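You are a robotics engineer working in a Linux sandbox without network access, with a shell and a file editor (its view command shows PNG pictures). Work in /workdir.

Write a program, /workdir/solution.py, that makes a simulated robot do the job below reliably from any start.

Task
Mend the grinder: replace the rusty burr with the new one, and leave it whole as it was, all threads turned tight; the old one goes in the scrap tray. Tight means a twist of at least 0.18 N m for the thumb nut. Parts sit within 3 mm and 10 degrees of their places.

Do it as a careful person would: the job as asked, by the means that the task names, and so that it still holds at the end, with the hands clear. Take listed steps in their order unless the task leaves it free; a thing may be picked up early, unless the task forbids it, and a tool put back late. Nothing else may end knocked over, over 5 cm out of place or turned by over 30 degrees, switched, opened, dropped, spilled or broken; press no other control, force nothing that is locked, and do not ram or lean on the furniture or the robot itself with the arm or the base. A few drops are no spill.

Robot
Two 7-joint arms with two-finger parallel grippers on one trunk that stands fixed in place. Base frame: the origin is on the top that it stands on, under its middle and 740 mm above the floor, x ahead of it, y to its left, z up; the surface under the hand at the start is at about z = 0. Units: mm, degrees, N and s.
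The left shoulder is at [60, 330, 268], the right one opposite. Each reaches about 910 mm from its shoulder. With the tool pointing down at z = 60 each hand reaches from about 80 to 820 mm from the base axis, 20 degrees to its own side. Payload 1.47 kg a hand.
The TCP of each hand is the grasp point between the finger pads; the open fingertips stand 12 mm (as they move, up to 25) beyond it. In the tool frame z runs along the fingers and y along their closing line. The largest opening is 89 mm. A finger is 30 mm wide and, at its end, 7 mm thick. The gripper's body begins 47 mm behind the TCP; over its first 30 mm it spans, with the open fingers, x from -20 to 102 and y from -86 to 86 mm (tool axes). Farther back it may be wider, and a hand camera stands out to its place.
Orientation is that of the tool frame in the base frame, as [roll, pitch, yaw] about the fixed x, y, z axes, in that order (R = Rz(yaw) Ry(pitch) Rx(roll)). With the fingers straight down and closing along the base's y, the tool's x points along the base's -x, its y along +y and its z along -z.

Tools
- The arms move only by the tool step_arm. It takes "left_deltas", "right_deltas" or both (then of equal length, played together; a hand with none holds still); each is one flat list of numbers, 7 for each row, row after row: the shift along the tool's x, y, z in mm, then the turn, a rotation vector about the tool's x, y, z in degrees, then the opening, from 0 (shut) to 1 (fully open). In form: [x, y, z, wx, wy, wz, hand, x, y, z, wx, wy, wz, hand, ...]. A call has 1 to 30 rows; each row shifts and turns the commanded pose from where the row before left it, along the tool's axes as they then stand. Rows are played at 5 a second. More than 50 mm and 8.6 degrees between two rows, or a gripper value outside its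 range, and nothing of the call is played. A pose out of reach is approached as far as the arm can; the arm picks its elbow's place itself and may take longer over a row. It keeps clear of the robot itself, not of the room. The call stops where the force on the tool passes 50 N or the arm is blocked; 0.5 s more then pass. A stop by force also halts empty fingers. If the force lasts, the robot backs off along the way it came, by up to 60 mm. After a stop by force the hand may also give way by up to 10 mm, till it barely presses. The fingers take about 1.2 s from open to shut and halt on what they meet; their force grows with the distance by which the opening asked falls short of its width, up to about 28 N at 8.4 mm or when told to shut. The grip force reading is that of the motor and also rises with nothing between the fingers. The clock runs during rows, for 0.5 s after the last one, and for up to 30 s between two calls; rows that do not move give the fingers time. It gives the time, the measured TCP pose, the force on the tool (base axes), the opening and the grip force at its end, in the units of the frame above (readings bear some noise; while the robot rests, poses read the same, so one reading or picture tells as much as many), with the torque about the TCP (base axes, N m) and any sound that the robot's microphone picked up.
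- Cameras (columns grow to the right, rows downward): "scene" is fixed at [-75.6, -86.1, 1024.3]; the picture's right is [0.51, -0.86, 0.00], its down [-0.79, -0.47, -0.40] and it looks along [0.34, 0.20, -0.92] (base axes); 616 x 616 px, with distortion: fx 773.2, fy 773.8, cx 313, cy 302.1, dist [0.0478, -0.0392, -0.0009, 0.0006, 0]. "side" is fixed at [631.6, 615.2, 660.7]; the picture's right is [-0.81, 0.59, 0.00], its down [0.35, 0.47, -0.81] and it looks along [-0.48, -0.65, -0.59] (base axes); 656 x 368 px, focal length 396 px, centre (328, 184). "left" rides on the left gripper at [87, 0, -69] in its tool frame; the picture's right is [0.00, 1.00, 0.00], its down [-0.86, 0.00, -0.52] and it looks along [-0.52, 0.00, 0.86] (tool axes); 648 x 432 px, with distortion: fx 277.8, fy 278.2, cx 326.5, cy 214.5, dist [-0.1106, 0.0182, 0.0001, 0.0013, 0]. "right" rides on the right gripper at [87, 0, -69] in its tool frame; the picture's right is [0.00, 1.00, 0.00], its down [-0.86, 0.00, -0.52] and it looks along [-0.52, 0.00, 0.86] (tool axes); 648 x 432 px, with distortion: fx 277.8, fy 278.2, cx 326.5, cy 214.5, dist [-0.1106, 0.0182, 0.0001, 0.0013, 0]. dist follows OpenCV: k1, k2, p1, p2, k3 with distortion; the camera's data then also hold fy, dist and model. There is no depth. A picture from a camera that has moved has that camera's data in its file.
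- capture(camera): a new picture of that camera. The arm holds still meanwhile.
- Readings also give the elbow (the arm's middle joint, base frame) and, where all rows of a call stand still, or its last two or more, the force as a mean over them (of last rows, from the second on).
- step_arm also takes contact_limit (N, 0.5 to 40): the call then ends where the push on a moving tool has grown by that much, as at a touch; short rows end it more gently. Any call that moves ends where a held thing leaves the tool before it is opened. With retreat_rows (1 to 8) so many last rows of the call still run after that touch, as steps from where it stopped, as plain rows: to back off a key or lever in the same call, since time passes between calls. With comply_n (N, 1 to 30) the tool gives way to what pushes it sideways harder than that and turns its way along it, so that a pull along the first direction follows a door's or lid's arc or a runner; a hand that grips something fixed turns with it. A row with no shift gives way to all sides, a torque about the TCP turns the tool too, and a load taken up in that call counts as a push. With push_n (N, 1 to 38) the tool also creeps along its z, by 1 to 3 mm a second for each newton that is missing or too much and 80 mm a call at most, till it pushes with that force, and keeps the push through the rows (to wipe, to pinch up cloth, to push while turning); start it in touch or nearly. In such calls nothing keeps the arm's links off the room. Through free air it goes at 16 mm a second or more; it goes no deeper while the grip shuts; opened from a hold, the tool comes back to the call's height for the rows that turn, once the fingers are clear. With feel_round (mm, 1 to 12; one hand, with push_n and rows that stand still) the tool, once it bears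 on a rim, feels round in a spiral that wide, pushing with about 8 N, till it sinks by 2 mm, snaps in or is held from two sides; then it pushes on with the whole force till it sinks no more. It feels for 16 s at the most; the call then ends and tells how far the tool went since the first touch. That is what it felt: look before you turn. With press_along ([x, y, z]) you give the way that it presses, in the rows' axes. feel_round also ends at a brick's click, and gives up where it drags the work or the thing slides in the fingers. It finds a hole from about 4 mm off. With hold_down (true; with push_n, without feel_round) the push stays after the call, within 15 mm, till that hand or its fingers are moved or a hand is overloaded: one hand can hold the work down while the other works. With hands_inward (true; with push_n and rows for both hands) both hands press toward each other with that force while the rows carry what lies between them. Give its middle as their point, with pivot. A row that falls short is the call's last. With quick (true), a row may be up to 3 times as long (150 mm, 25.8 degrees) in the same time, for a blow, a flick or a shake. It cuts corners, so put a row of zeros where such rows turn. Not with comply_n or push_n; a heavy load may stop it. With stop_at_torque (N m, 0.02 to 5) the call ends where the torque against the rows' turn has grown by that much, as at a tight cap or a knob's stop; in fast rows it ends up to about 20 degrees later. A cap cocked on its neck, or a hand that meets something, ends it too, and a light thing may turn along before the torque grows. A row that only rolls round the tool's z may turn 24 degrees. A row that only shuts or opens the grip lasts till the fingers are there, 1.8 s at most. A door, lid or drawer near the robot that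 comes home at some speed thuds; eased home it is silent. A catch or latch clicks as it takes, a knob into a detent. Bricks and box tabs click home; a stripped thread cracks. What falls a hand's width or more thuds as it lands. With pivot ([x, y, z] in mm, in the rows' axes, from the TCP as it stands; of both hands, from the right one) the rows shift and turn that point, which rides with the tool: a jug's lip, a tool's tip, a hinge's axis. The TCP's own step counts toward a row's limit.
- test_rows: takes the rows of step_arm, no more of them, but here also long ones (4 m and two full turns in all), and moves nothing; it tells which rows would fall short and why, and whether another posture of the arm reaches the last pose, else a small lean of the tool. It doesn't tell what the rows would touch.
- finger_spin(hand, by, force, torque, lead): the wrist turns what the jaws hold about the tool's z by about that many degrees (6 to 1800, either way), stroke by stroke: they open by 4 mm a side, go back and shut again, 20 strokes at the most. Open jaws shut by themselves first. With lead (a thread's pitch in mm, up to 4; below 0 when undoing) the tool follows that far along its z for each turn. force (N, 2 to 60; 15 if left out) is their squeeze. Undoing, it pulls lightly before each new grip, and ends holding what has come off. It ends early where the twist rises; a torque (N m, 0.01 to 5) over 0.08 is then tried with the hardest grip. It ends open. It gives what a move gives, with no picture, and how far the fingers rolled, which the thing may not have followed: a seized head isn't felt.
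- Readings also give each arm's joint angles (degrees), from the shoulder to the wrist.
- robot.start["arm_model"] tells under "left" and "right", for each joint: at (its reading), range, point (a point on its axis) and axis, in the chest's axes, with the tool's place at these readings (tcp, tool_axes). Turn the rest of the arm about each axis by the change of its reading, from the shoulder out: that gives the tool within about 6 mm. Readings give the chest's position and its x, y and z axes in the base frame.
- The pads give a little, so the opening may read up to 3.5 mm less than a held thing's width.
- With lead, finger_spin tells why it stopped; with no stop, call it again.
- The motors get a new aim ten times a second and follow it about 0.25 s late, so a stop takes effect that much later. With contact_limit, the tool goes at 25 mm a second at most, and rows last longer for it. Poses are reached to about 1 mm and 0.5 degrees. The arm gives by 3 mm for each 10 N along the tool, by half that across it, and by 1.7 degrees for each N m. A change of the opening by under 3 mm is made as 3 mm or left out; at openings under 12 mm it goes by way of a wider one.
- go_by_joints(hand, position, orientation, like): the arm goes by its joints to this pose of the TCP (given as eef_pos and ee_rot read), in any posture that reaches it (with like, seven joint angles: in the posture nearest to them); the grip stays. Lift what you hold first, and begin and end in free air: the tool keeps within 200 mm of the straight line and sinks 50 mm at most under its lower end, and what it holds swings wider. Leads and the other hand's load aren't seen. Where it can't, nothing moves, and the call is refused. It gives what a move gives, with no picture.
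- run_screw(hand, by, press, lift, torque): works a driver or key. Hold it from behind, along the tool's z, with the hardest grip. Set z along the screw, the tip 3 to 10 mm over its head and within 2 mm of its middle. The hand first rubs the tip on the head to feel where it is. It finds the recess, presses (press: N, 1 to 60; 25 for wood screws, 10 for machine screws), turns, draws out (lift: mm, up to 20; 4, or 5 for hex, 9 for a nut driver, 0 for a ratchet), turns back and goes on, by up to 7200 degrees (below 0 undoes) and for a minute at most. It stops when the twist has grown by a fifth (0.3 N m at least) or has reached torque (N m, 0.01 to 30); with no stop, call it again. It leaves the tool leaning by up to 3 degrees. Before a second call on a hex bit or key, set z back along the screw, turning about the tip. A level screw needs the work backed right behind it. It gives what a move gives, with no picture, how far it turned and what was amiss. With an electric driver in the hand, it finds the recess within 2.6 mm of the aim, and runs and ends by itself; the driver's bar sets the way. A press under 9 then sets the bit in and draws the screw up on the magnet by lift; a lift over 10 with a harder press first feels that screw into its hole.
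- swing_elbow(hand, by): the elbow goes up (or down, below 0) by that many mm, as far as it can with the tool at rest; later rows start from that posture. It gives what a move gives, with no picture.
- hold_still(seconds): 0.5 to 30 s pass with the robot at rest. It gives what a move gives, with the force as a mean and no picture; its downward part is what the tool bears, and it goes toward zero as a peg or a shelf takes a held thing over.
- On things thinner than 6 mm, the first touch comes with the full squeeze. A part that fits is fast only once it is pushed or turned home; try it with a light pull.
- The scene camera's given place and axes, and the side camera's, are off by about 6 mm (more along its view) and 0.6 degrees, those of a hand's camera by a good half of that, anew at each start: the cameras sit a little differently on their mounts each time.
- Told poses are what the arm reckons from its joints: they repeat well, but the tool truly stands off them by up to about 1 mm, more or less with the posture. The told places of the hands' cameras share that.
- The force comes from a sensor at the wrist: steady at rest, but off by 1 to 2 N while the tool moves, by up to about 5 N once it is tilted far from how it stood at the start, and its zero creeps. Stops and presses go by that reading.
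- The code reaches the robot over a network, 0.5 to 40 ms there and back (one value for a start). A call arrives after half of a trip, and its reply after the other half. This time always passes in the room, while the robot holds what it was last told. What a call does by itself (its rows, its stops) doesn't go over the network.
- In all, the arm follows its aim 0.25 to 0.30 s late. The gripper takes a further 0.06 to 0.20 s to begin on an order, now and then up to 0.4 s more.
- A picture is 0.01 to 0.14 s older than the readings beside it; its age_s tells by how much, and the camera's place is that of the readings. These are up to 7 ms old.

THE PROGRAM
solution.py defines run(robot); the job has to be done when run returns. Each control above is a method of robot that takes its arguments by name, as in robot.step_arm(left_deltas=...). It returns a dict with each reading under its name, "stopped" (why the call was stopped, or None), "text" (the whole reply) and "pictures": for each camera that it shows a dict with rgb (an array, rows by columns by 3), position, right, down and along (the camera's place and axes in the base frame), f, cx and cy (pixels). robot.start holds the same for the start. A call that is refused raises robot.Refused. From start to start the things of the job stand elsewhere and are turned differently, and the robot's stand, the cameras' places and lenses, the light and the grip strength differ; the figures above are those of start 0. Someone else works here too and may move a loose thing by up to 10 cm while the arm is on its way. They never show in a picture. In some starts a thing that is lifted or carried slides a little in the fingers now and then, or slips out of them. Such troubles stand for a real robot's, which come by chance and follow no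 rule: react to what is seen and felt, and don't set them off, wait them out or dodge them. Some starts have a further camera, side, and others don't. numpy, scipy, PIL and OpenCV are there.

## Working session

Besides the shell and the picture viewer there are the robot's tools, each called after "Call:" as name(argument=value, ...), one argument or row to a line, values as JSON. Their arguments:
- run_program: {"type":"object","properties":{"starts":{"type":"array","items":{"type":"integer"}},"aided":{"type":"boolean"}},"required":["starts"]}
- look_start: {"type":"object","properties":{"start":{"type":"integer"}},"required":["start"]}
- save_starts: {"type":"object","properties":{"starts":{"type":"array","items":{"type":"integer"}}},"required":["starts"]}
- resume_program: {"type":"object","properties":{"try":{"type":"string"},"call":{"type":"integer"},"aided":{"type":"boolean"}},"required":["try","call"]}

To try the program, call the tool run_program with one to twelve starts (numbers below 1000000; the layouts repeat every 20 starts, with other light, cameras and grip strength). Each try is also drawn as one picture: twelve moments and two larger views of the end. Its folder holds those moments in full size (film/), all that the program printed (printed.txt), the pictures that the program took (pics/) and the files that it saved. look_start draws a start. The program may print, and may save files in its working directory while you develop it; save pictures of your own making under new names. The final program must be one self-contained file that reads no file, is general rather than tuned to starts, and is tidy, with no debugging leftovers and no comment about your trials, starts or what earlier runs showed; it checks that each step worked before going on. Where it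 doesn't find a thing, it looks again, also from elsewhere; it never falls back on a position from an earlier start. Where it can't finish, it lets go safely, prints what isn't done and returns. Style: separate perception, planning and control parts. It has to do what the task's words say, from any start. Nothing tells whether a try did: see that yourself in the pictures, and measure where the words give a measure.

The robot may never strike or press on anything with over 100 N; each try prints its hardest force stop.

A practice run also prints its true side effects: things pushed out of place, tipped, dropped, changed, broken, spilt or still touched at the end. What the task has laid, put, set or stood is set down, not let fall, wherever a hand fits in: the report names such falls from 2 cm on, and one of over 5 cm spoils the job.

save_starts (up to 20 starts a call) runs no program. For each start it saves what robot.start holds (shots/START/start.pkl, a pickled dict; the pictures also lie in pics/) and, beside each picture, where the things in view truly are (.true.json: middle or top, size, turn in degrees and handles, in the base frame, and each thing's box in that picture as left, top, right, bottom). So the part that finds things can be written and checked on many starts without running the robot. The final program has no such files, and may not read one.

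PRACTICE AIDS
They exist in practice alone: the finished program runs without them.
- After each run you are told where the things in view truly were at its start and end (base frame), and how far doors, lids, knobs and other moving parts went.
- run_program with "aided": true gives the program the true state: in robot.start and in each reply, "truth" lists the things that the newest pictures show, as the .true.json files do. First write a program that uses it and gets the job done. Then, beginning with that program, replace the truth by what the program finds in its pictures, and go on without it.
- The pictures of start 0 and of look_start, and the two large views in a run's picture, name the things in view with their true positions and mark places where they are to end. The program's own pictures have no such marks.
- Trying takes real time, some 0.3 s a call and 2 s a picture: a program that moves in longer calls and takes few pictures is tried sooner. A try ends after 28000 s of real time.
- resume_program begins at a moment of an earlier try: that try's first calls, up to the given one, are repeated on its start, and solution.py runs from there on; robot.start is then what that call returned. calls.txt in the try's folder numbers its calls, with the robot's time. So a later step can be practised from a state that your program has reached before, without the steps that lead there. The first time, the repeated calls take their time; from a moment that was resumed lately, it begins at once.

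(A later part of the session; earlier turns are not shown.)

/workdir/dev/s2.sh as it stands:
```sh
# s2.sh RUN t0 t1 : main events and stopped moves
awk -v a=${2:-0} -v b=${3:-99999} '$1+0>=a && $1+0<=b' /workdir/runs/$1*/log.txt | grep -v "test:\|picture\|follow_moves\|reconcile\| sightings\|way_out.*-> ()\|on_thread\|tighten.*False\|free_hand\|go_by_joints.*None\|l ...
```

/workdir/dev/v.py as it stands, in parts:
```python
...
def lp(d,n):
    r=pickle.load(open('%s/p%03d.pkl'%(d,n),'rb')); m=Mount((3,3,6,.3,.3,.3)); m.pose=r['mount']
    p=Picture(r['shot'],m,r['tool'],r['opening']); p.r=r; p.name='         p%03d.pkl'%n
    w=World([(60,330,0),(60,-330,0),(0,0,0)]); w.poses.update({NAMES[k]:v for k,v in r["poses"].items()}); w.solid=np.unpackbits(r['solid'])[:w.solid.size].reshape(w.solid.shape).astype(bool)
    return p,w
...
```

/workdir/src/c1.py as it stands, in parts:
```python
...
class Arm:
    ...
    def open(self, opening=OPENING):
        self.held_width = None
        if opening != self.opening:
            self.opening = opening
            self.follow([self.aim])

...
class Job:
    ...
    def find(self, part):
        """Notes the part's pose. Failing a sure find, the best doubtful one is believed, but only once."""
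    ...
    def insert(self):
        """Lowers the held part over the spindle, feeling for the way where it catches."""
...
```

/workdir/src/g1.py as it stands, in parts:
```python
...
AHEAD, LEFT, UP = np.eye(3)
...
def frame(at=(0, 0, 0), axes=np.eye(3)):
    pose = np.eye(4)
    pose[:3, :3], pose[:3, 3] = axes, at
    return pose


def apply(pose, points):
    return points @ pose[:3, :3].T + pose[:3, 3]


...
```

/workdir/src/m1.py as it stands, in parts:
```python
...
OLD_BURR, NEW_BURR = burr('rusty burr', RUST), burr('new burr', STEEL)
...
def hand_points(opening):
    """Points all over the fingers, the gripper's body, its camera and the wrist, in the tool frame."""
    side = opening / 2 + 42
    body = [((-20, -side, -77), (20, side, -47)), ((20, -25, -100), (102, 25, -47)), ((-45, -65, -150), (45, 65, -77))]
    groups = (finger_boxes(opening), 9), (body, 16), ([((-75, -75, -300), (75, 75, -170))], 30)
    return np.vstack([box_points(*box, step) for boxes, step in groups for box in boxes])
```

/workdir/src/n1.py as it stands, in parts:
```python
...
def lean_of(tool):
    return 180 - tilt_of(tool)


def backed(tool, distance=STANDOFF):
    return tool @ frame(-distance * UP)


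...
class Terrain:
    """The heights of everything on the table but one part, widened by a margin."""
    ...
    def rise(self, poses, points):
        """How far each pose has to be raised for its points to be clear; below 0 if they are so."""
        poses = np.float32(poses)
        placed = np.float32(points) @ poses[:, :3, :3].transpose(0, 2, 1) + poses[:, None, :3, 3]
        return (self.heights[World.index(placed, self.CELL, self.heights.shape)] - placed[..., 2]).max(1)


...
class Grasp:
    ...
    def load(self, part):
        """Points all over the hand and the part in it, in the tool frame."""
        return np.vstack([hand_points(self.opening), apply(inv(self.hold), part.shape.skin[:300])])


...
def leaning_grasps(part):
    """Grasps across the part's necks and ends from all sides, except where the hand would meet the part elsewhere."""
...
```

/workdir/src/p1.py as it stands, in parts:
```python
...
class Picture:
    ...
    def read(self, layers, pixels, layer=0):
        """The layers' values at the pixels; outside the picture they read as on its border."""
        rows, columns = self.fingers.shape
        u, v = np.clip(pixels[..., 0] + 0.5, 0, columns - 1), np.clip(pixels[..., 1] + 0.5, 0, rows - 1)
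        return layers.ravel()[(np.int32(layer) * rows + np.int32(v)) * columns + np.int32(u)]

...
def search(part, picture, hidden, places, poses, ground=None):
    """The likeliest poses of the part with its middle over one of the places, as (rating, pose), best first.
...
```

```bash
cd /workdir; W=150 bash dev/s2.sh 039_start202 230 1500 | grep -v " park\|swap_arms\|HEARD\|carry .* -> \|confirm" | head -120
```

```text
 233 pick crank Plan(aside hold[0 0 27 y-0 l0] w22+17 n28) -> True
 248 set_down aside -> None
 248 plan lid aside [340 130 71 y-0 t180] -> Plan(aside hold[0 0 46 y-90 l0] w25+17 n10)
 261 pick lid Plan(aside hold[0 0 46 y-90 l0] w25+17 n10) -> True
 269 DROPPED lid aside 4 of 8
 269 lower aside RAISED Mishap('dropped on purpose')
 283 examine lid [162 154 0 y-0 t0] -> (0.70 [163 154 0 y-90 t0])
 283 plan rusty burr tray [162 154 161 y78 t180] -> Plan(tray hold[0 0 68 y-0 l0] w17+17 n7)
 299 pick rusty burr Plan(tray hold[0 0 68 y-0 l0] w17+17 n7) -> True
 309 DROPPED rusty burr tray 7 of 11
 309 lower tray RAISED Mishap('dropped on purpose')
 325 examine rusty burr [297 84 16 y165 t97] -> (0.76 [297 86 17 y165 t101])
 325 plan rusty burr tray [324 77 119 y157 t180] -> Plan(tray hold[-17 0 43 y-0 l96] w18+17 n4)
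 342 pick rusty burr Plan(tray hold[-17 0 43 y-0 l96] w18+17 n4) -> True
 345 DROPPED rusty burr tray 1 of 12
 345 lower tray RAISED Mishap('dropped on purpose')
 359 examine rusty burr [315 80 17 y158 t100] -> (0.75 [314 79 17 y154 t101])
 359 plan rusty burr tray [340 70 119 y-45 t180] -> Plan(tray hold[-17 0 43 y180 l96] w18+17 n6)
 375 pick rusty burr Plan(tray hold[-17 0 43 y180 l96] w18+17 n6) -> True
 376 f17 [345 56 100 y171 l2] err [74 63 -4] F [-0 -0 -0] Tz 01 w 0 J [ 37 13 16 125 -3 43 64] stopped in row 4 (right hand): the held thing left the 
 376 carry tray RAISED Mishap('it slipped from the fingers')
 376 lower tray RAISED Mishap('it slipped from the fingers')
 394 examine rusty burr [333 80 17 y158 t101] -> (0.73 [333 80 17 y160 t99])
 394 plan rusty burr tray [358 70 119 y103 t180] -> Plan(tray hold[-17 0 43 y0 l96] w18+17 n10)
 410 pick rusty burr Plan(tray hold[-17 0 43 y0 l96] w18+17 n10) -> True
 412 f11 [338 15 99 y-47 l3] err [68. 87 -4] F [ 0 -0 -0] Tz 01 w 0 J [ 12 8 38 132 -3 42 -81] stopped in row 6 (right hand): the held thing left the 
 412 carry tray RAISED Mishap('it slipped from the fingers')
 412 lower tray RAISED Mishap('it slipped from the fingers')
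 427 examine rusty burr [310 78 16 y-33 t97] -> (0.72 [310 78 17 y-34 t99])
 427 plan rusty burr tray [287 93 119 y-63 t180] -> Plan(tray hold[-16 0 33 y0 l112] w18+17 n7)
 442 pick rusty burr Plan(tray hold[-16 0 33 y0 l112] w18+17 n7) -> True
 442 way_out rusty burr [279 97 28 y-33 t168] -> ([279 97 32 y-33 t168] [279 92 32 y-33 t168])
 455 set_down tray -> None
 455 plan new burr seat [272 -29 76 y-60 t166] -> Plan(aside hold[-5 -9 58 y60 l40] w18+17 n10)
 472 pick new burr Plan(aside hold[-5 -9 58 y60 l40] w18+17 n10) -> True
 486 set_down aside -> None
 486 plan new burr seat [380 30 99 y-90 t140] -> Plan(seat hold[0 0 68 y90 l0] w17+17 n8)
 498 pick new burr Plan(seat hold[0 0 68 y90 l0] w17+17 n8) -> True
 503 DROPPED new burr seat 10 of 12
 503 insert RAISED Mishap('dropped on purpose')
 507 sighting_on_spindle new burr pic43 -> (0.36 [221 269 65 y-91 t1])
 523 examine new burr [77 267 15 y97 t95] -> (0.22 [125 252 41 y-10 t128])
 561 examine new burr [286 27 15 y-93 t96] -> (0.35 [241 40 18 y-178 t99])
 621 examine new burr [78 -269 15 y-96 t96] -> (0.24 [87 -238 11 y-176 t62])
 667 examine new burr [135 265 17 y26 t99] -> (0.27 [75 262 18 y95 t101])
 696 examine new burr [113 240 15 y-20 t96] -> (0.26 [72 262 17 y94 t100])
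 709 examine new burr [139 322 16 y66 t98] -> (0.33 [114 252 17 y-88 t100])
 709 examine new burr [220 270 96 y-90 t0] -> (0 [220 270 96 y-90 t0])
 709 plan new burr seat [120 227 119 y-16 t180] -> Plan(aside hold[3 6 61 y-120 l24] w18+17 n10)
 743 pick new burr Plan(aside hold[3 6 61 y-120 l24] w18+17 n10) RAISED Mishap('the fingers met something')
 747 sighting_on_spindle new burr pic66 -> (0.39 [222 270 70 y-90 t1])
 764 examine new burr [79 266 17 y91 t99] -> (0.23 [110 253 17 y120 t100])
 840 examine new burr [76 -268 16 y-97 t97] -> (0.18 [87 -240 10 y-175 t64])
 864 examine new burr [554 743 17 y-23 t99] -> (0.07 [498 715 16 y-58 t98])
 905 examine new burr [140 250 16 y19 t97] -> (0.25 [77 260 19 y91 t106])
 934 examine new burr [114 221 16 y-21 t98] -> (0.23 [73 258 17 y93 t100])
 954 examine new burr [347 -72 13 y-94 t92] -> (0.29 [324 -29 14 y172 t95])
 973 examine new burr [220 270 96 y-90 t0] -> (0.60 [239 256 104 y86 t83])
 973 plan new burr seat [220 270 231 y-75 t180] -> Plan(aside hold[-18 3 23 y17 l83] w32+5 ROUGH n4)
1000 pick new burr Plan(aside hold[-18 3 23 y17 l83] w32+5 ROUGH n4) -> True
1001 f12 [219 272 163 y120 l5] err [-81 70 5] F [-0 -2 -0] Tz 09 w 10 J [106 46 -47 74 29 77 120] stopped in row 4 (right hand): the force on the tool
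1001 lower aside RAISED Collision('the arm ran into something')
1006 sighting_on_spindle new burr pic95 -> (0.28 [222 269 106 y-90 t2])
1006 examine new burr [92 372 16 y-104 t97] -> (0 [92 372 16 y-104 t97])
1034 examine new burr [288 25 15 y-93 t96] -> (0.31 [241 47 15 y166 t98])
1096 examine new burr [78 -269 16 y-95 t98] -> (0.18 [88 -240 11 y-177 t65])
1149 examine new burr [220 270 96 y-90 t0] -> (0.54 [247 272 111 y-40 t96])
1149 plan new burr seat [220 270 231 y-135 t180] -> Plan(aside hold[-17 2 20 y-162 l131] w29+9 ROUGH n11)
1177 pick new burr Plan(aside hold[-17 2 20 y-162 l131] w29+9 ROUGH n11) -> True
1179 f15 [219 270 170 y-12 l34] err [-181 306 66. ] F [-0 -2 -0] Tz 02 w 9 J [ 50 41 21 74 20 75 -107] stopped in row 4 (right hand): the force on the
1179 carry aside RAISED Mishap('it slipped from the fingers')
1179 lower aside RAISED Mishap('it slipped from the fingers')
1185 sighting_on_spindle new burr pic112 -> (0.17 [220 268 72 y-89 t2])
1213 examine new burr [326 -91 16 y174 t98] -> (0.27 [344 -42 14 y84 t100])
1233 examine new burr [288 25 16 y-92 t98] -> (0.31 [303 120 10 y91 t100])
1281 examine new burr [293 188 15 y-1 t96] -> (0.32 [292 197 16 y0 t100])
1320 examine new burr [78 -269 15 y-96 t96] -> (0.20 [31 -245 19 y174 t104])
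1372 examine new burr [220 270 96 y-90 t0] -> (0.49 [248 277 113 y-21 t102])
1372 plan new burr seat [220 270 231 y-135 t180] -> Plan(aside hold[-21 5 21 y6 l87] w30+9 ROUGH n45)
1403 pick new burr Plan(aside hold[-21 5 21 y6 l87] w30+9 ROUGH n45) -> True
1417 set_down aside -> None
1417 plan new burr seat [388 -30 77 y-21 t165] -> Plan(aside hold[-16 0 56 y-0 l48] w18+17 n8)
1424 pick new burr Plan(aside hold[-16 0 56 y-0 l48] w18+17 n8) -> False
1424 plan new burr seat [345 -0 52 y-25 t128] -> Plan(aside hold[-18 0 53 y-0 l56] w18+17 n6)
1436 pick new burr Plan(aside hold[-18 0 53 y-0 l56] w18+17 n6) RAISED Mishap('the fingers met something')
1452 examine new burr [427 -44 16 y-23 t98] -> (0.54 [427 -43 16 y-26 t99])
1452 plan new burr seat [401 -34 119 y166 t180] -> Plan(aside hold[-18 0 54 y-0 l56] w18+17 n27)
1477 pick new burr Plan(aside hold[-18 0 54 y-0 l56] w18+17 n27) -> True
1491 set_down aside -> None
1491 plan new burr seat [450 -129 90 y-0 t130] -> Plan(seat hold[0 0 68 y0 l0] w17+17 n14)
1499 pick new burr Plan(seat hold[0 0 68 y0 l0] w17+17 n14) -> False
1499 plan new burr seat [410 -131 113 y38 t180] -> Plan(seat hold[0 0 68 y0 l0] w17+17 n2)
```

```bash
cd /workdir; W=150 bash dev/s2.sh 039_start118 380 1150 | grep -v " park\|swap_arms\|HEARD\|carry .* -> \|confirm" | head -70
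```

```text
 380 examine new burr [78 -267 16 y-97 t97] -> (0.19 [25 -232 17 y166 t101])
 416 examine new burr [370 -140 17 y-103 t99] -> (0.26 [384 -103 15 y67 t95])
 441 examine new burr [410 -127 15 y48 t95] -> (0.27 [360 -149 16 y-107 t100])
 461 examine new burr [220 121 96 y-90 t0] -> (0.64 [206 119 103 y-179 t49])
 479 plan new burr seat [370 -560 400 y-37 t180] -> Plan(aside hold[-7 0 61 y0 l24] w18+17 n26)
 495 pick new burr Plan(aside hold[-7 0 61 y0 l24] w18+17 n26) -> True
 500 DROPPED new burr aside 7 of 12
 500 lower aside RAISED Mishap('dropped on purpose')
 519 examine new burr [86 17 15 y83 t97] -> (0.71 [49 2 15 y-173 t98])
 519 plan new burr seat [89 59 150 y136 t180] -> Plan(aside hold[-19 0 47 y180 l80] w18+17 n20)
 537 pick new burr Plan(aside hold[-19 0 47 y180 l80] w18+17 n20) -> True
 537 way_out new burr [99 9 28 y10 t162] -> ([99 9 32 y10 t162] [104 9 32 y10 t162] [109 9 32 y10 t162])
 551 set_down aside -> None
 551 plan new burr seat [230 -56 72 y-30 t162] -> Plan(aside hold[-16 0 56 y0 l48] w18+17 n27)
 566 pick new burr Plan(aside hold[-16 0 56 y0 l48] w18+17 n27) RAISED Mishap('the fingers met something')
 582 examine new burr [175 -23 17 y150 t99] -> (0.64 [175 -23 16 y151 t99])
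 582 plan new burr seat [199 -37 119 y-35 t180] -> Plan(aside hold[-19 0 45 y180 l72] w18+17 n6)
 596 pick new burr Plan(aside hold[-19 0 45 y180 l72] w18+17 n6) -> True
 612 set_down aside -> None
 612 plan new burr seat [247 -65 74 y150 t120] -> Plan(seat hold[0 0 68 y180 l0] w17+17 n10)
 621 pick new burr Plan(seat hold[0 0 68 y180 l0] w17+17 n10) -> True
 649 insert -> None
 658 plan lid seat [370 -560 400 y-37 t180] -> Plan(seat hold[0 0 46 y0 l0] w25+17 n17)
 667 pick lid Plan(seat hold[0 0 46 y0 l0] w25+17 n17) -> False
 667 plan lid seat [419 -211 91 y30 t180] -> Plan(seat hold[0 0 46 y0 l0] w25+17 n1)
 673 pick lid Plan(seat hold[0 0 46 y0 l0] w25+17 n1) -> True
 678 DROPPED lid seat 9 of 15
 678 insert RAISED Mishap('dropped on purpose')
 690 examine lid [348 1 34 y169 t134] -> (0.79 [346 -1 21 y70 t29])
 690 plan lid seat [361 -0 165 y-102 t180] -> Plan(aside hold[-1 -2 46 y60 l8] w25+17 n10)
 715 pick lid Plan(aside hold[-1 -2 46 y60 l8] w25+17 n10) -> True
 727 set_down aside -> None
 727 plan lid seat [420 -227 91 y-90 t172] -> Plan(seat hold[0 0 46 y90 l0] w25+17 n6)
 737 pick lid Plan(seat hold[0 0 46 y90 l0] w25+17 n6) -> True
 755 sighting_on_spindle lid pic69 -> (0.57 [220 121 113 y-90 t0])
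 755 insert -> None
 755 plan crank seat [219 121 250 y-180 t180] -> Plan(aside hold[79 -17 26 y-90 l96] w25+17 n25)
 775 pick crank Plan(aside hold[79 -17 26 y-90 l96] w25+17 n25) -> True
 788 set_down aside -> None
 788 plan crank seat [175 -77 73 y-0 t169] -> Plan(aside hold[79 -15 35 y-90 l64] w25+17 n7)
 802 pick crank Plan(aside hold[79 -15 35 y-90 l64] w25+17 n7) -> True
 817 set_down aside -> None
 817 plan crank seat [244 -51 63 y150 t122] -> Plan(aside hold[79 0 45 y-75 l0] w25+17 n11)
 831 pick crank Plan(aside hold[79 0 45 y-75 l0] w25+17 n11) -> True
 835 DROPPED crank aside 6 of 10
 835 lower aside RAISED Mishap('dropped on purpose')
 850 examine crank [256 14 8 y13 t75] -> (0.74 [256 15 10 y12 t76])
 850 plan crank seat [299 4 138 y-96 t180] -> Plan(aside hold[-4 15 13 y-136 l69] w24+17 ROUGH n21)
 871 pick crank Plan(aside hold[-4 15 13 y-136 l69] w24+17 ROUGH n21) -> True
 898 examine crank [144 -90 10 y95 t85] -> (0.77 [143 -89 11 y94 t92])
 898 plan crank seat [160 -48 138 y-80 t180] -> Plan(aside hold[79 21 33 y90 l72] w25+17 n14)
 914 pick crank Plan(aside hold[79 21 33 y90 l72] w25+17 n14) RAISED Mishap('the fingers met something')
 933 examine crank [142 -90 12 y95 t91] -> (0.77 [143 -90 11 y94 t91])
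 948 plan crank seat [370 -560 400 y-37 t180] -> Plan(aside hold[74 20 35 y-75 l48] w25+9 n38)
 969 pick crank Plan(aside hold[74 20 35 y-75 l48] w25+9 n38) -> True
 970 f17 [196 3 132 y1 l36] err [-219 -75 16] F [-0 0. 0] Tz 0.01 w 0 J [ 3 2 47 135 32 68 -149] stopped in row 4 (right hand): the held thing left th
 970 carry aside RAISED Mishap('it slipped from the fingers')
 970 lower aside RAISED Mishap('it slipped from the fingers')
 986 examine crank [139 -87 11 y69 t86] -> (0.77 [139 -88 10 y69 t90])
 986 plan crank seat [172 -57 138 y-7 t180] -> Plan(aside hold[79 16 35 y90 l64] w25+17 n6)
1002 pick crank Plan(aside hold[79 16 35 y90 l64] w25+17 n6) -> True
1004 f22 [197 -32 124 y176 l29] err [23 38 14] F [0 0. 0] Tz 0 w 0 J [-33 -56 72 148 72 95 2] stopped in row 5 (right hand): the held thing left the t
1004 carry aside RAISED Mishap('it slipped from the fingers')
1004 lower aside RAISED Mishap('it slipped from the fingers')
1019 examine crank [122 -70 10 y48 t78] -> (0.77 [123 -70 10 y48 t77])
1019 plan crank seat [163 -53 138 y-166 t180] -> Plan(aside hold[79 14 37 y-90 l56] w25+17 n10)
1037 pick crank Plan(aside hold[79 14 37 y-90 l56] w25+17 n10) -> True
1038 f28 [198 -37 105 y-63 l27] err [ 26 30 -14. ] F [-0 0 0] Tz 0 w 0 J [ -20 -38 67 153 67 72 -115] stopped in row 5 (right hand): the held thing le
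1038 carry aside RAISED Mishap('it slipped from the fingers')
1038 lower aside RAISED Mishap('it slipped from the fingers')
```

```bash
cd /workdir; cat > /tmp/a.py <<'E'
import sys; sys.path.insert(0,'/workdir/dev')
from v import *
d='/workdir/runs/037_start103'
p,w=lp(d,58); q=pickle.load(open('/tmp/q103.pkl','rb')); part=OLD_BURR; w.poses[part]=q
for margin in (0,2.5):
  T=Terrain(w,margin,but=part)
  for slack in (9,5):
    out=[]
    for g in leaning_grasps(part):
        if lean_of(q@g.hold)>60: continue
        for sh in (0,5,-5,10,-10):
            tool=q@g.hold@frame(sh*AHEAD); pts=hand_points(round(g.width+slack))
            out.append((T.rise([backed(tool,x) for x in (0,8,15,30,45)],pts).max(),T.rise([tool],pts[pts[:,2]<-30])[0],sh,round(lean_of(tool)),g.width,apply(g.hold,np.array([sh,0,17.5])).round().tolist()))
    for wd in (17.5,56): print(margin,slack,*[('%.1f %.1f'%o[:2],*o[2:]) for o in sorted(o for o in out if o[4]==wd)[:6:2]])
E
python /tmp/a.py
```

```text
0 9 ('2.6 -31.3', -10, 38, 17.5, [-5.0, -1.0, 37.0]) ('4.1 -33.0', -10, 45, 17.5, [-6.0, -2.0, 38.0]) ('6.5 -4.3', -5, 30, 17.5, [-0.0, -0.0, 40.0])
0 9 ('11.8 -19.1', -10, 45, 56, [-7.0, 7.0, 28.0]) ('12.4 -10.1', 10, 60, 56, [-9.0, 5.0, 28.0]) ('15.8 -32.5', -10, 45, 56, [-7.0, -7.0, 28.0])
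0 5 ('2.1 -20.7', -10, 39, 17.5, [-4.0, -2.0, 36.0]) ('2.9 -26.9', -5, 18, 17.5, [-1.0, -0.0, 40.0]) ('4.4 -28.2', -5, 24, 17.5, [-1.0, -0.0, 40.0])
0 5 ('14.4 -10.2', 10, 60, 56, [-9.0, 5.0, 28.0]) ('15.8 -32.4', -10, 45, 56, [-7.0, -7.0, 28.0]) ('15.9 -19.1', -10, 45, 56, [-7.0, 7.0, 28.0])
2.5 9 ('7.0 -13.2', -5, 31, 17.5, [-1.0, -0.0, 40.0]) ('9.1 -29.7', -10, 53, 17.5, [-7.0, -2.0, 39.0]) ('9.1 -17.9', -5, 35, 17.5, [-1.0, -1.0, 40.0])
2.5 9 ('14.5 -10.1', 10, 60, 56, [-9.0, 5.0, 28.0]) ('15.8 -32.5', -10, 45, 56, [-7.0, -7.0, 28.0]) ('15.9 -18.9', -10, 45, 56, [-7.0, 7.0, 28.0])
2.5 5 ('8.3 -18.9', -5, 35, 17.5, [-1.0, -1.0, 40.0]) ('11.0 -29.1', -5, 45, 17.5, [-3.0, -1.0, 41.0]) ('11.3 -18.7', -5, 39, 17.5, [-2.0, -1.0, 41.0])
2.5 5 ('14.4 -10.2', 10, 60, 56, [-9.0, 5.0, 28.0]) ('15.8 -27.1', -10, 45, 56, [-7.0, -7.0, 28.0]) ('15.9 -18.9', -10, 45, 56, [-7.0, 7.0, 28.0])
```

```bash
cd /workdir; for r in "118 799 804" "118 966 971" "118 999 1005" "118 1034 1039" "202 339 343" "202 372 377" "202 407 413" "202 439 444"; do set -- $r; echo "== $r"; awk -v a=$2 -v b=$3 '$1+0>=a && $1+0<=b' runs/039_start$1/log.txt | grep -v "test:\|picture\|follow_m\|way_out\|RAISED" | sed 's/J \[[^]]*\]//; s/Tz [^ ]*//; s/  */ /g' | cut -c1-215 | tail -6; done; bash dev/s2.sh 039_start118 1039 1110 | grep "plan\|pick\|set_down"
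```

```text
== 118 799 804
 799.2 f1 [206.6 -74.6 55.9 y-180 l25] err [ 0.3 -0.7 0.3] F [-0.1 0. 0.1] w 41.6 
 801.5 f7 {'contact_limit': 6} [193.4 -74.3 28.9 y-180 l25] err [-0.3 0.5 0.5] F [ 0.4 -0.4 0.8] w 41.6 stopped in row 7 (right hand): the force on the tool changed by as muc 
 802.8 f1 [194.7 -74.1 29.7 y-180 l25] err [1.3 0.2 0.8] F [ 1.2 -0.3 3.4] w 24.8 
 802.8 pick crank Plan(aside hold[79.0 -15.7 35.7 y-90 l64] w25+17 n7) -> True cpu0.3
 802.8 f0 {'contact_limit': 10} [194.7 -74.1 29.7 y-180 l25] err F [ 1.2 -0.3 3.4] w 24.8 true-believed [-1.6 -0.2 -0.9] tilt 90 yaw -90.0
== 118 966 971
 967.7 f6 {'contact_limit': 6} [173.5 -13.5 34.1 y10 l44] err [ 0.6 -0.3 1.2] F [0. 0.3 1. ] w 33.9 stopped in row 6 (right hand): the force on the tool changed by as muc 
 969.0 f1 [173.4 -13.5 34.1 y10 l44] err [-0.1 0. 0. ] F [0. 0.2 0.6] w 24.8 
 969.0 pick crank Plan(aside hold[74.9 20.0 35.9 y-75 l48] w25+9 n38) -> True cpu0.4
 969.0 f0 {'contact_limit': 10} [173.4 -13.5 34.1 y10 l44] err F [0. 0.2 0.6] w 24.8 true-believed [-1.4 0. 0. ] tilt 89 yaw 95.0
 970.9 f17 [196.1 3.9 132.2 y1 l36] err [-219.1 -75.9 16.9] F [-0.1 0. 0.3] w 0.0 stopped in row 4 (right hand): the held thing left the tool; the comma true-believed [ -10.1 -24.9 -104.2] tilt 90 yaw 69.0
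== 118 999 1005
 999.1 f1 {'contact_limit': 10} [212.0 -32.6 55.4 y159 l26] err [-0.3 -0.1 0.3] F [0.1 0.1 0.3] w 40.8 
1000.9 f6 {'contact_limit': 6} [200.0 -26.7 28.6 y159 l26] err [-0.4 0.3 0.5] F [0.2 0. 0.1] w 40.8 
1002.2 f1 [200.4 -27.2 29.2 y159 l26] err [ 0. -0.2 1.1] F [-0.7 -0.4 3.5] w 24.8 
1002.2 pick crank Plan(aside hold[79.0 16.1 35.7 y90 l64] w25+17 n6) -> True cpu0.3
1002.2 f0 {'contact_limit': 10} [200.4 -27.2 29.2 y159 l26] err F [-0.7 -0.4 3.5] w 24.8 true-believed [-1.2 -0.6 0.1] tilt 90 yaw 69.0
1004.0 f22 [197.3 -32.3 124.1 y176 l29] err [23.5 38.6 14.2] F [0.1 0. 0.5] w 0.0 stopped in row 5 (right hand): the held thing left the tool; the comma true-believed [-14.7 10.1 -85.3] tilt 76 yaw 48.0
== 118 1034 1039
1035.6 f6 {'contact_limit': 6} [202.2 -34.4 29.1 y-42 l25] err [ 0.5 -0.9 1.3] F [0. 0. 1.6] w 40.8 
1037.0 f1 [203.1 -32.6 29.9 y-42 l25] err [1.4 0.9 2.1] F [1.3 2. 4.7] w 24.8 
1037.0 pick crank Plan(aside hold[79.0 14.8 37.8 y-90 l56] w25+17 n10) -> True cpu0.3
1037.0 f0 {'contact_limit': 10} [203.1 -32.6 29.9 y-42 l25] err F [1.3 2. 4.7] w 24.8 true-believed [-0.7 0.3 -0. ] tilt 76 yaw 49.0
1038.7 f28 [198.4 -37.7 105.0 y-63 l27] err [ 26.4 30.1 -14. ] F [-0.1 0.2 0.2] w 0.0 stopped in row 5 (right hand): the held thing left the tool; the comma true-believed [ 15. -66.4 -73.4] tilt 5 yaw -17.0
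== 202 339 343
 340.6 f6 {'contact_limit': 6} [342.9 74.4 26.3 y-14 l4] err [ 0.4 -0.2 -0.3] F [ 0.1 -0.3 -0.1] w 33.6 
 342.0 f1 [342.7 74.5 27.1 y-14 l4] err [ 0.2 -0.1 0.5] F [-0.2 -0.6 -0.1] w 17.1 
 342.0 pick rusty burr Plan(tray hold[-17.4 0.0 43.2 y-0 l96] w18+17 n4) -> True cpu0.5
== 202 372 377
 373.9 f7 {'contact_limit': 6} [356.0 63.2 27.0 y158 l1] err [-0.2 0.3 -0.6] F [-0.2 -0.2 -0.3] w 34.4 
 375.3 f1 [356.1 63.0 27.1 y158 l1] err [-0.1 0.1 -0.5] F [-0.4 -0.7 0.8] w 17.6 
 375.3 pick rusty burr Plan(tray hold[-17.9 0.0 43.1 y180 l96] w18+17 n6) -> True cpu1.3
 375.3 f0 {'contact_limit': 10} [356.1 63.0 27.1 y158 l1] err F [-0.4 -0.7 0.8] w 17.6 true-believed [-0.3 -0.4 1.8] tilt 98 yaw -114.0
 376.7 f17 [345.9 56.1 100.2 y171 l2] err [74.7 63.7 -4.2] F [-0.1 -0.1 -0.4] w 0.0 stopped in row 4 (right hand): the held thing left the tool; the comma true-believed [ 29.9 12.1 -71.3] tilt 98 yaw -113.0
== 202 407 413
 407.1 f1 [378.8 63.6 57.3 y-23 l4] err [0.1 0.4 0.7] F [ 0.1 0. -0.3] w 33.9 
 409.2 f7 {'contact_limit': 6} [376.9 64.2 26.2 y-23 l4] err [ 0.3 0.2 -0.5] F [-0.2 0.1 -0.4] w 33.9 
 410.6 f1 [376.6 63.9 27.2 y-23 l5] err [ 0. -0.1 0.5] F [-0.5 -0.5 0. ] w 17.6 
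 410.6 pick rusty burr Plan(tray hold[-17.4 0.0 43.2 y0 l96] w18+17 n10) -> True cpu0.5
 410.6 f0 {'contact_limit': 10} [376.6 63.9 27.2 y-23 l5] err F [-0.5 -0.5 0. ] w 17.6 true-believed [-0.9 0.3 0.1] tilt 98 yaw -113.0
 412.4 f11 [338.3 15.0 99.2 y-47 l3] err [68. 87.1 -4.7] F [ 0.1 -0.1 -0.1] w 0.0 stopped in row 6 (right hand): the held thing left the tool; the comma true-believed [-39.3 66.2 -71.4] tilt 98 yaw -122.0
== 202 439 444
 439.4 f1 [284.8 94.3 57.6 y148 l12] err [ 0. -0.2 0.2] F [-0.3 -0.3 -0.3] w 33.9 
 441.2 f6 {'contact_limit': 6} [279.5 97.9 27.7 y148 l12] err [ 0.2 -0. -0.4] F [-0.3 -0.2 -0.2] w 33.9 
 442.9 f1 [279.0 97.5 28.0 y147 l12] err [-0.3 -0.4 -0.1] F [ 0.1 0. -0.3] w 17.1 
 442.9 pick rusty burr Plan(tray hold[-16.9 0.0 33.4 y0 l112] w18+17 n7) -> True cpu1.0
1054 plan crank seat [176 -97 146 y-87 t180] -> Plan(seat hold[0 0 27 y0 l0] w22+17 n34)
1076 pick crank Plan(seat hold[0 0 27 y0 l0] w22+17 n34) -> True
1088 plan thumb nut seat [220 121 250 y90 t180] -> Plan(seat hold[0 0 27 y180 l0] w27+17 n12)
1100 pick thumb nut Plan(seat hold[0 0 27 y180 l0] w27+17 n12) -> True
```

```bash
cd /workdir; for f in runs/03[3-9]*/log.txt; do grep -B2 "fingers met" $f | grep -v "^--\|follow_m" | grep "contact_limit\|RAISED" | sed 's/J \[[^]]*\]//; s/Tz [^ ]*//; s/  */ /g; s/stopped in row/row/; s/(right hand).*//; s/RAISED.*//' | cut -c1-150 | paste - - | sed "s/^/${f:5:13} /"; done
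```

```text
sed: -e expression #1, char 19: unknown option to 's'
sed: -e expression #1, char 19: unknown option to 's'
sed: -e expression #1, char 19: unknown option to 's'
sed: -e expression #1, char 19: unknown option to 's'
sed: -e expression #1, char 19: unknown option to 's'
sed: -e expression #1, char 19: unknown option to 's'
sed: -e expression #1, char 19: unknown option to 's'
sed: -e expression #1, char 19: unknown option to 's'
sed: -e expression #1, char 19: unknown option to 's'
sed: -e expression #1, char 16: unknown option to 's'
sed: -e expression #1, char 19: unknown option to 's'
sed: -e expression #1, char 19: unknown option to 's'
sed: -e expression #1, char 19: unknown option to 's'
sed: -e expression #1, char 19: unknown option to 's'
sed: -e expression #1, char 19: unknown option to 's'
sed: -e expression #1, char 19: unknown option to 's'
sed: -e expression #1, char 19: unknown option to 's'
sed: -e expression #1, char 19: unknown option to 's'
sed: -e expression #1, char 19: unknown option to 's'
sed: -e expression #1, char 19: unknown option to 's'
sed: -e expression #1, char 19: unknown option to 's'
sed: -e expression #1, char 19: unknown option to 's'
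sed: -e expression #1, char 19: unknown option to 's'
sed: -e expression #1, char 19: unknown option to 's'
```

```bash
cd /workdir; cat > dev/met.py <<'E'
import glob,re,sys
for f in sorted(glob.glob('/workdir/runs/*/log.txt')):
    r=f.split('/')[3]
    if r[:3]<sys.argv[1]: continue
    L=open(f).read().split('\n')
    for i,l in enumerate(L):
        if ' pick ' in l and ('met some' in l or 'closed to' in l):
            c=[x for x in L[max(0,i-16):i] if ' confirm '+l.split()[2] in x][-1:]
            g=re.search(r'(\[.*?\]) err (\[.*?\]) F (\[.*?\])',L[i-1])
            print(r,l.split()[0],re.search(r'pick (.*?) n\d',l).group(1)[:75],l[-28:-2],*(g.groups() if g else ()),c and c[0][c[0].find('true-seen'):][9:28])
E
python dev/met.py 037 | sed 's/  */ /g; s/Plan(//'
```

```text
037_start118 337.5 rusty burr aside hold[-17.2 -1.7 41.6 y154 l98] w29+17 ROUGH 'the fingers met something [306.6 -124.0 50.5 y-31 l3] [ 0.5 0.4 17.7] [-0.9 -0.8 3.8] [ 1. -0.6 -0.1] y
037_start118 363.7 rusty burr aside hold[-17.2 -1.8 41.7 y-26 l98] w29+17 ROUGH 'the fingers met something [305.7 -124.1 51.7 y150 l1] [-0.5 0.7 20.1] [-0.3 -0.4 2. ] [ 0. -0.3 0.4] y
037_start118 439.1 rusty burr tray hold[-17.5 0.0 45.6 y-0 l88] w18+17 sed to 24 mm instead of 18 [332.3 -326.2 49.0 y117 l8] [-0.5 -0.3 0.5] [ 0.4 -1.5 1.5] [-1.2 0.3 -1.1] y
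037_start118 475.5 rusty burr tray hold[-17.5 0.0 28.0 y90 l90] w56+17 'the fingers met something [343.2 -335.2 44.3 y-157 l3] [-0.8 0.1 4.5] [-0.1 -0.1 2.4] [-0.7 -0.6 0.7] y
037_start118 538.2 rusty burr tray hold[-17.4 0.0 43.2 y180 l96] w18+17 sed to 24 mm instead of 18 [338.6 -321.4 40.8 y-66 l10] [0.1 0. 0.1] [ 0.5 -1.1 0.5] [-1.1 -1. 0.7] y
037_start118 567.0 rusty burr tray hold[-16.1 -4.3 50.4 y15 l72] w18+17 'the fingers met something [344.2 -311.8 43.4 y117 l21] [1.5 0.6 4.2] [ 0.1 -0.9 1.8] [-1.1 -1.2 0.7] y
037_start118 596.5 rusty burr tray hold[-15.2 -8.8 28.0 y120 l90] w56+17 'the fingers met something [367.8 -333.4 49.8 y-154 l29] [ 7. 2. 12.9] [ 0.3 -0.5 0.1] [ 1.4 -0. 1.4] y
037_start118 623.8 rusty burr tray hold[-15.2 -8.8 28.0 y-60 l90] w56+17 'the fingers met something [368.7 -330.0 50.3 y27 l29] [ 7. 2.9 12.6] [ 0.3 -0.2 0.1] [-0.9 -0.7 0.6] y
037_start118 686.4 rusty burr tray hold[-16.1 4.3 50.4 y-15 l72] w18+17 sed to 25 mm instead of 18 [340.1 -317.7 39.3 y113 l23] [ 0.4 -0.2 -0.4] [ 1. -0.4 0.9] [-1.5 -0.2 0.2] y
037_start118 715.2 rusty burr tray hold[-15.1 -8.7 43.2 y-150 l96] w18+17 'the fingers met something [363.2 -315.2 46.7 y-65 l31] [4.3 0.8 7.1] [0.1 0.2 3.4] [-0. -1.8 -0.3] y
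037_start118 741.4 rusty burr tray hold[-13.0 -0.0 56.7 y-0 l48] w18+17 'the fingers met something [344.6 -305.5 40.1 y115 l43] [-0.9 3.6 7. ] [ 1.7 -1.3 2.3] [-1.4 -0.2 2.6] y
037_start118 777.4 rusty burr tray hold[-15.1 -8.7 43.2 y30 l96] w18+17 'the fingers met something [369.6 -318.5 47.3 y118 l32] [4.1 1.4 6.9] [-0.1 -0.5 3.2] [ 1. -2.7 -0.4] y
037_start118 812.4 rusty burr tray hold[-17.4 -0.0 43.2 y180 l96] w18+17 sed to 24 mm instead of 18 [357.7 -325.7 40.9 y-58 l10] [-0.1 0.5 -0. ] [ 0.5 -0.4 0. ] [-1.3 -1.3 0.5] y
037_start118 837.9 rusty burr tray hold[-17.0 -0.0 40.8 y-0 l104] w18+17 sed to 24 mm instead of 18 [362.0 -324.4 39.1 y122 l12] [0.7 0.1 0.3] [-0.6 -1.6 1.6] [ 0.3 -1.4 2.3] y
037_start118 871.9 rusty burr tray hold[-17.5 0.0 28.0 y90 l90] w56+17 'the fingers met something [375.3 -335.8 44.8 y-148 l2] [-0.8 -0.1 4.7] [-0.7 -0.1 3.5] [-0.8 -0.8 0.4] y
037_start118 899.9 rusty burr tray hold[-17.5 -0.0 28.0 y-90 l90] w56+17 'the fingers met something [377.6 -334.4 45.3 y34 l1] [-0.2 0. 5.2] [ 0.2 -0.5 0. ] [-2.5 -1.3 0.4] y
037_start118 929.4 rusty burr tray hold[-19.5 4.4 28.1 y60 l90] w56+17 'the fingers met something [365.1 -340.8 46.7 y-150 l30] [-1.5 -1.2 5.1] [-0.1 -0.5 3. ] [-1.2 -0.1 0.8] y
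037_start118 988.5 rusty burr tray hold[-16.1 -4.3 50.4 y15 l72] w18+17 'the fingers met something [375.9 -308.6 50.4 y116 l22] [ 1.1 4.8 12. ] [-0.7 0.2 2.5] [-1.2 -0.7 -0.1] y
037_start118 1042.2 rusty burr tray hold[-11.2 0.0 46.4 y-0 l40] w18+17 'the fingers met something [371.3 -313.2 39.6 y114 l49] [-3.5 7.3 7.7] [ 0.8 -1.5 1.6] [-1.4 -0.2 1.7] y
037_start118 1091.8 rusty burr tray hold[-16.6 4.5 48.0 y-15 l80] w18+17 sed to 25 mm instead of 18 [375.1 -323.3 38.5 y111 l14] [-0.5 -0.4 -0.1] [-0.5 0.5 2.2] [-1.3 -0.7 1. ] y
037_start118 1124.8 rusty burr tray hold[-15.2 -8.8 28.0 y120 l90] w56+17 'the fingers met something [402.0 -334.2 48.7 y-156 l30] [ 5.9 1.6 12.7] [-0.2 -0.6 0. ] [1. 0. 1.2] yaw 
039_start101 334.0 lid aside hold[29.5 -51.1 -3.8 y-150 l121] w11+17 osed to 0 mm instead of 11 [304.4 -13.9 50.1 y-31 l49] [-0.7 -0.2 -0.1] [0.6 0.2 2.6] [-1.3 -0.7 1.8] y
039_start118 566.2 new burr aside hold[-16.5 0.0 56.2 y0 l48] w18+17 'the fingers met something [229.7 -54.3 27.1 y-30 l53] [ 4.8 -2.6 4.4] [-0.8 -0.2 1.8] [-0.3 -1.6 1.1] y
039_start118 914.7 crank aside hold[79.1 21.4 33.3 y90 l72] w25+17 'the fingers met something [172.1 -9.4 40.4 y-176 l18] [ 2.2 -0.6 6.8] [0.2 0. 0.1] [-0.1 -1.1 0.9] y
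039_start202 743.0 new burr aside hold[3.6 6.2 61.0 y-120 l24] w18+17 'the fingers met something [232.0 263.2 141.3 y149 l23] [ 5.6 -2.7 14.8] [1.8 1.2 0.2] []
039_start202 1436.1 new burr aside hold[-18.7 0.2 53.8 y-0 l56] w18+17 'the fingers met something [373.2 -19.3 28.6 y161 l48] [-2. 1.2 3.4] [ 0.8 -0.8 0.5] [-0.8 -1.2 -0.4] y
```

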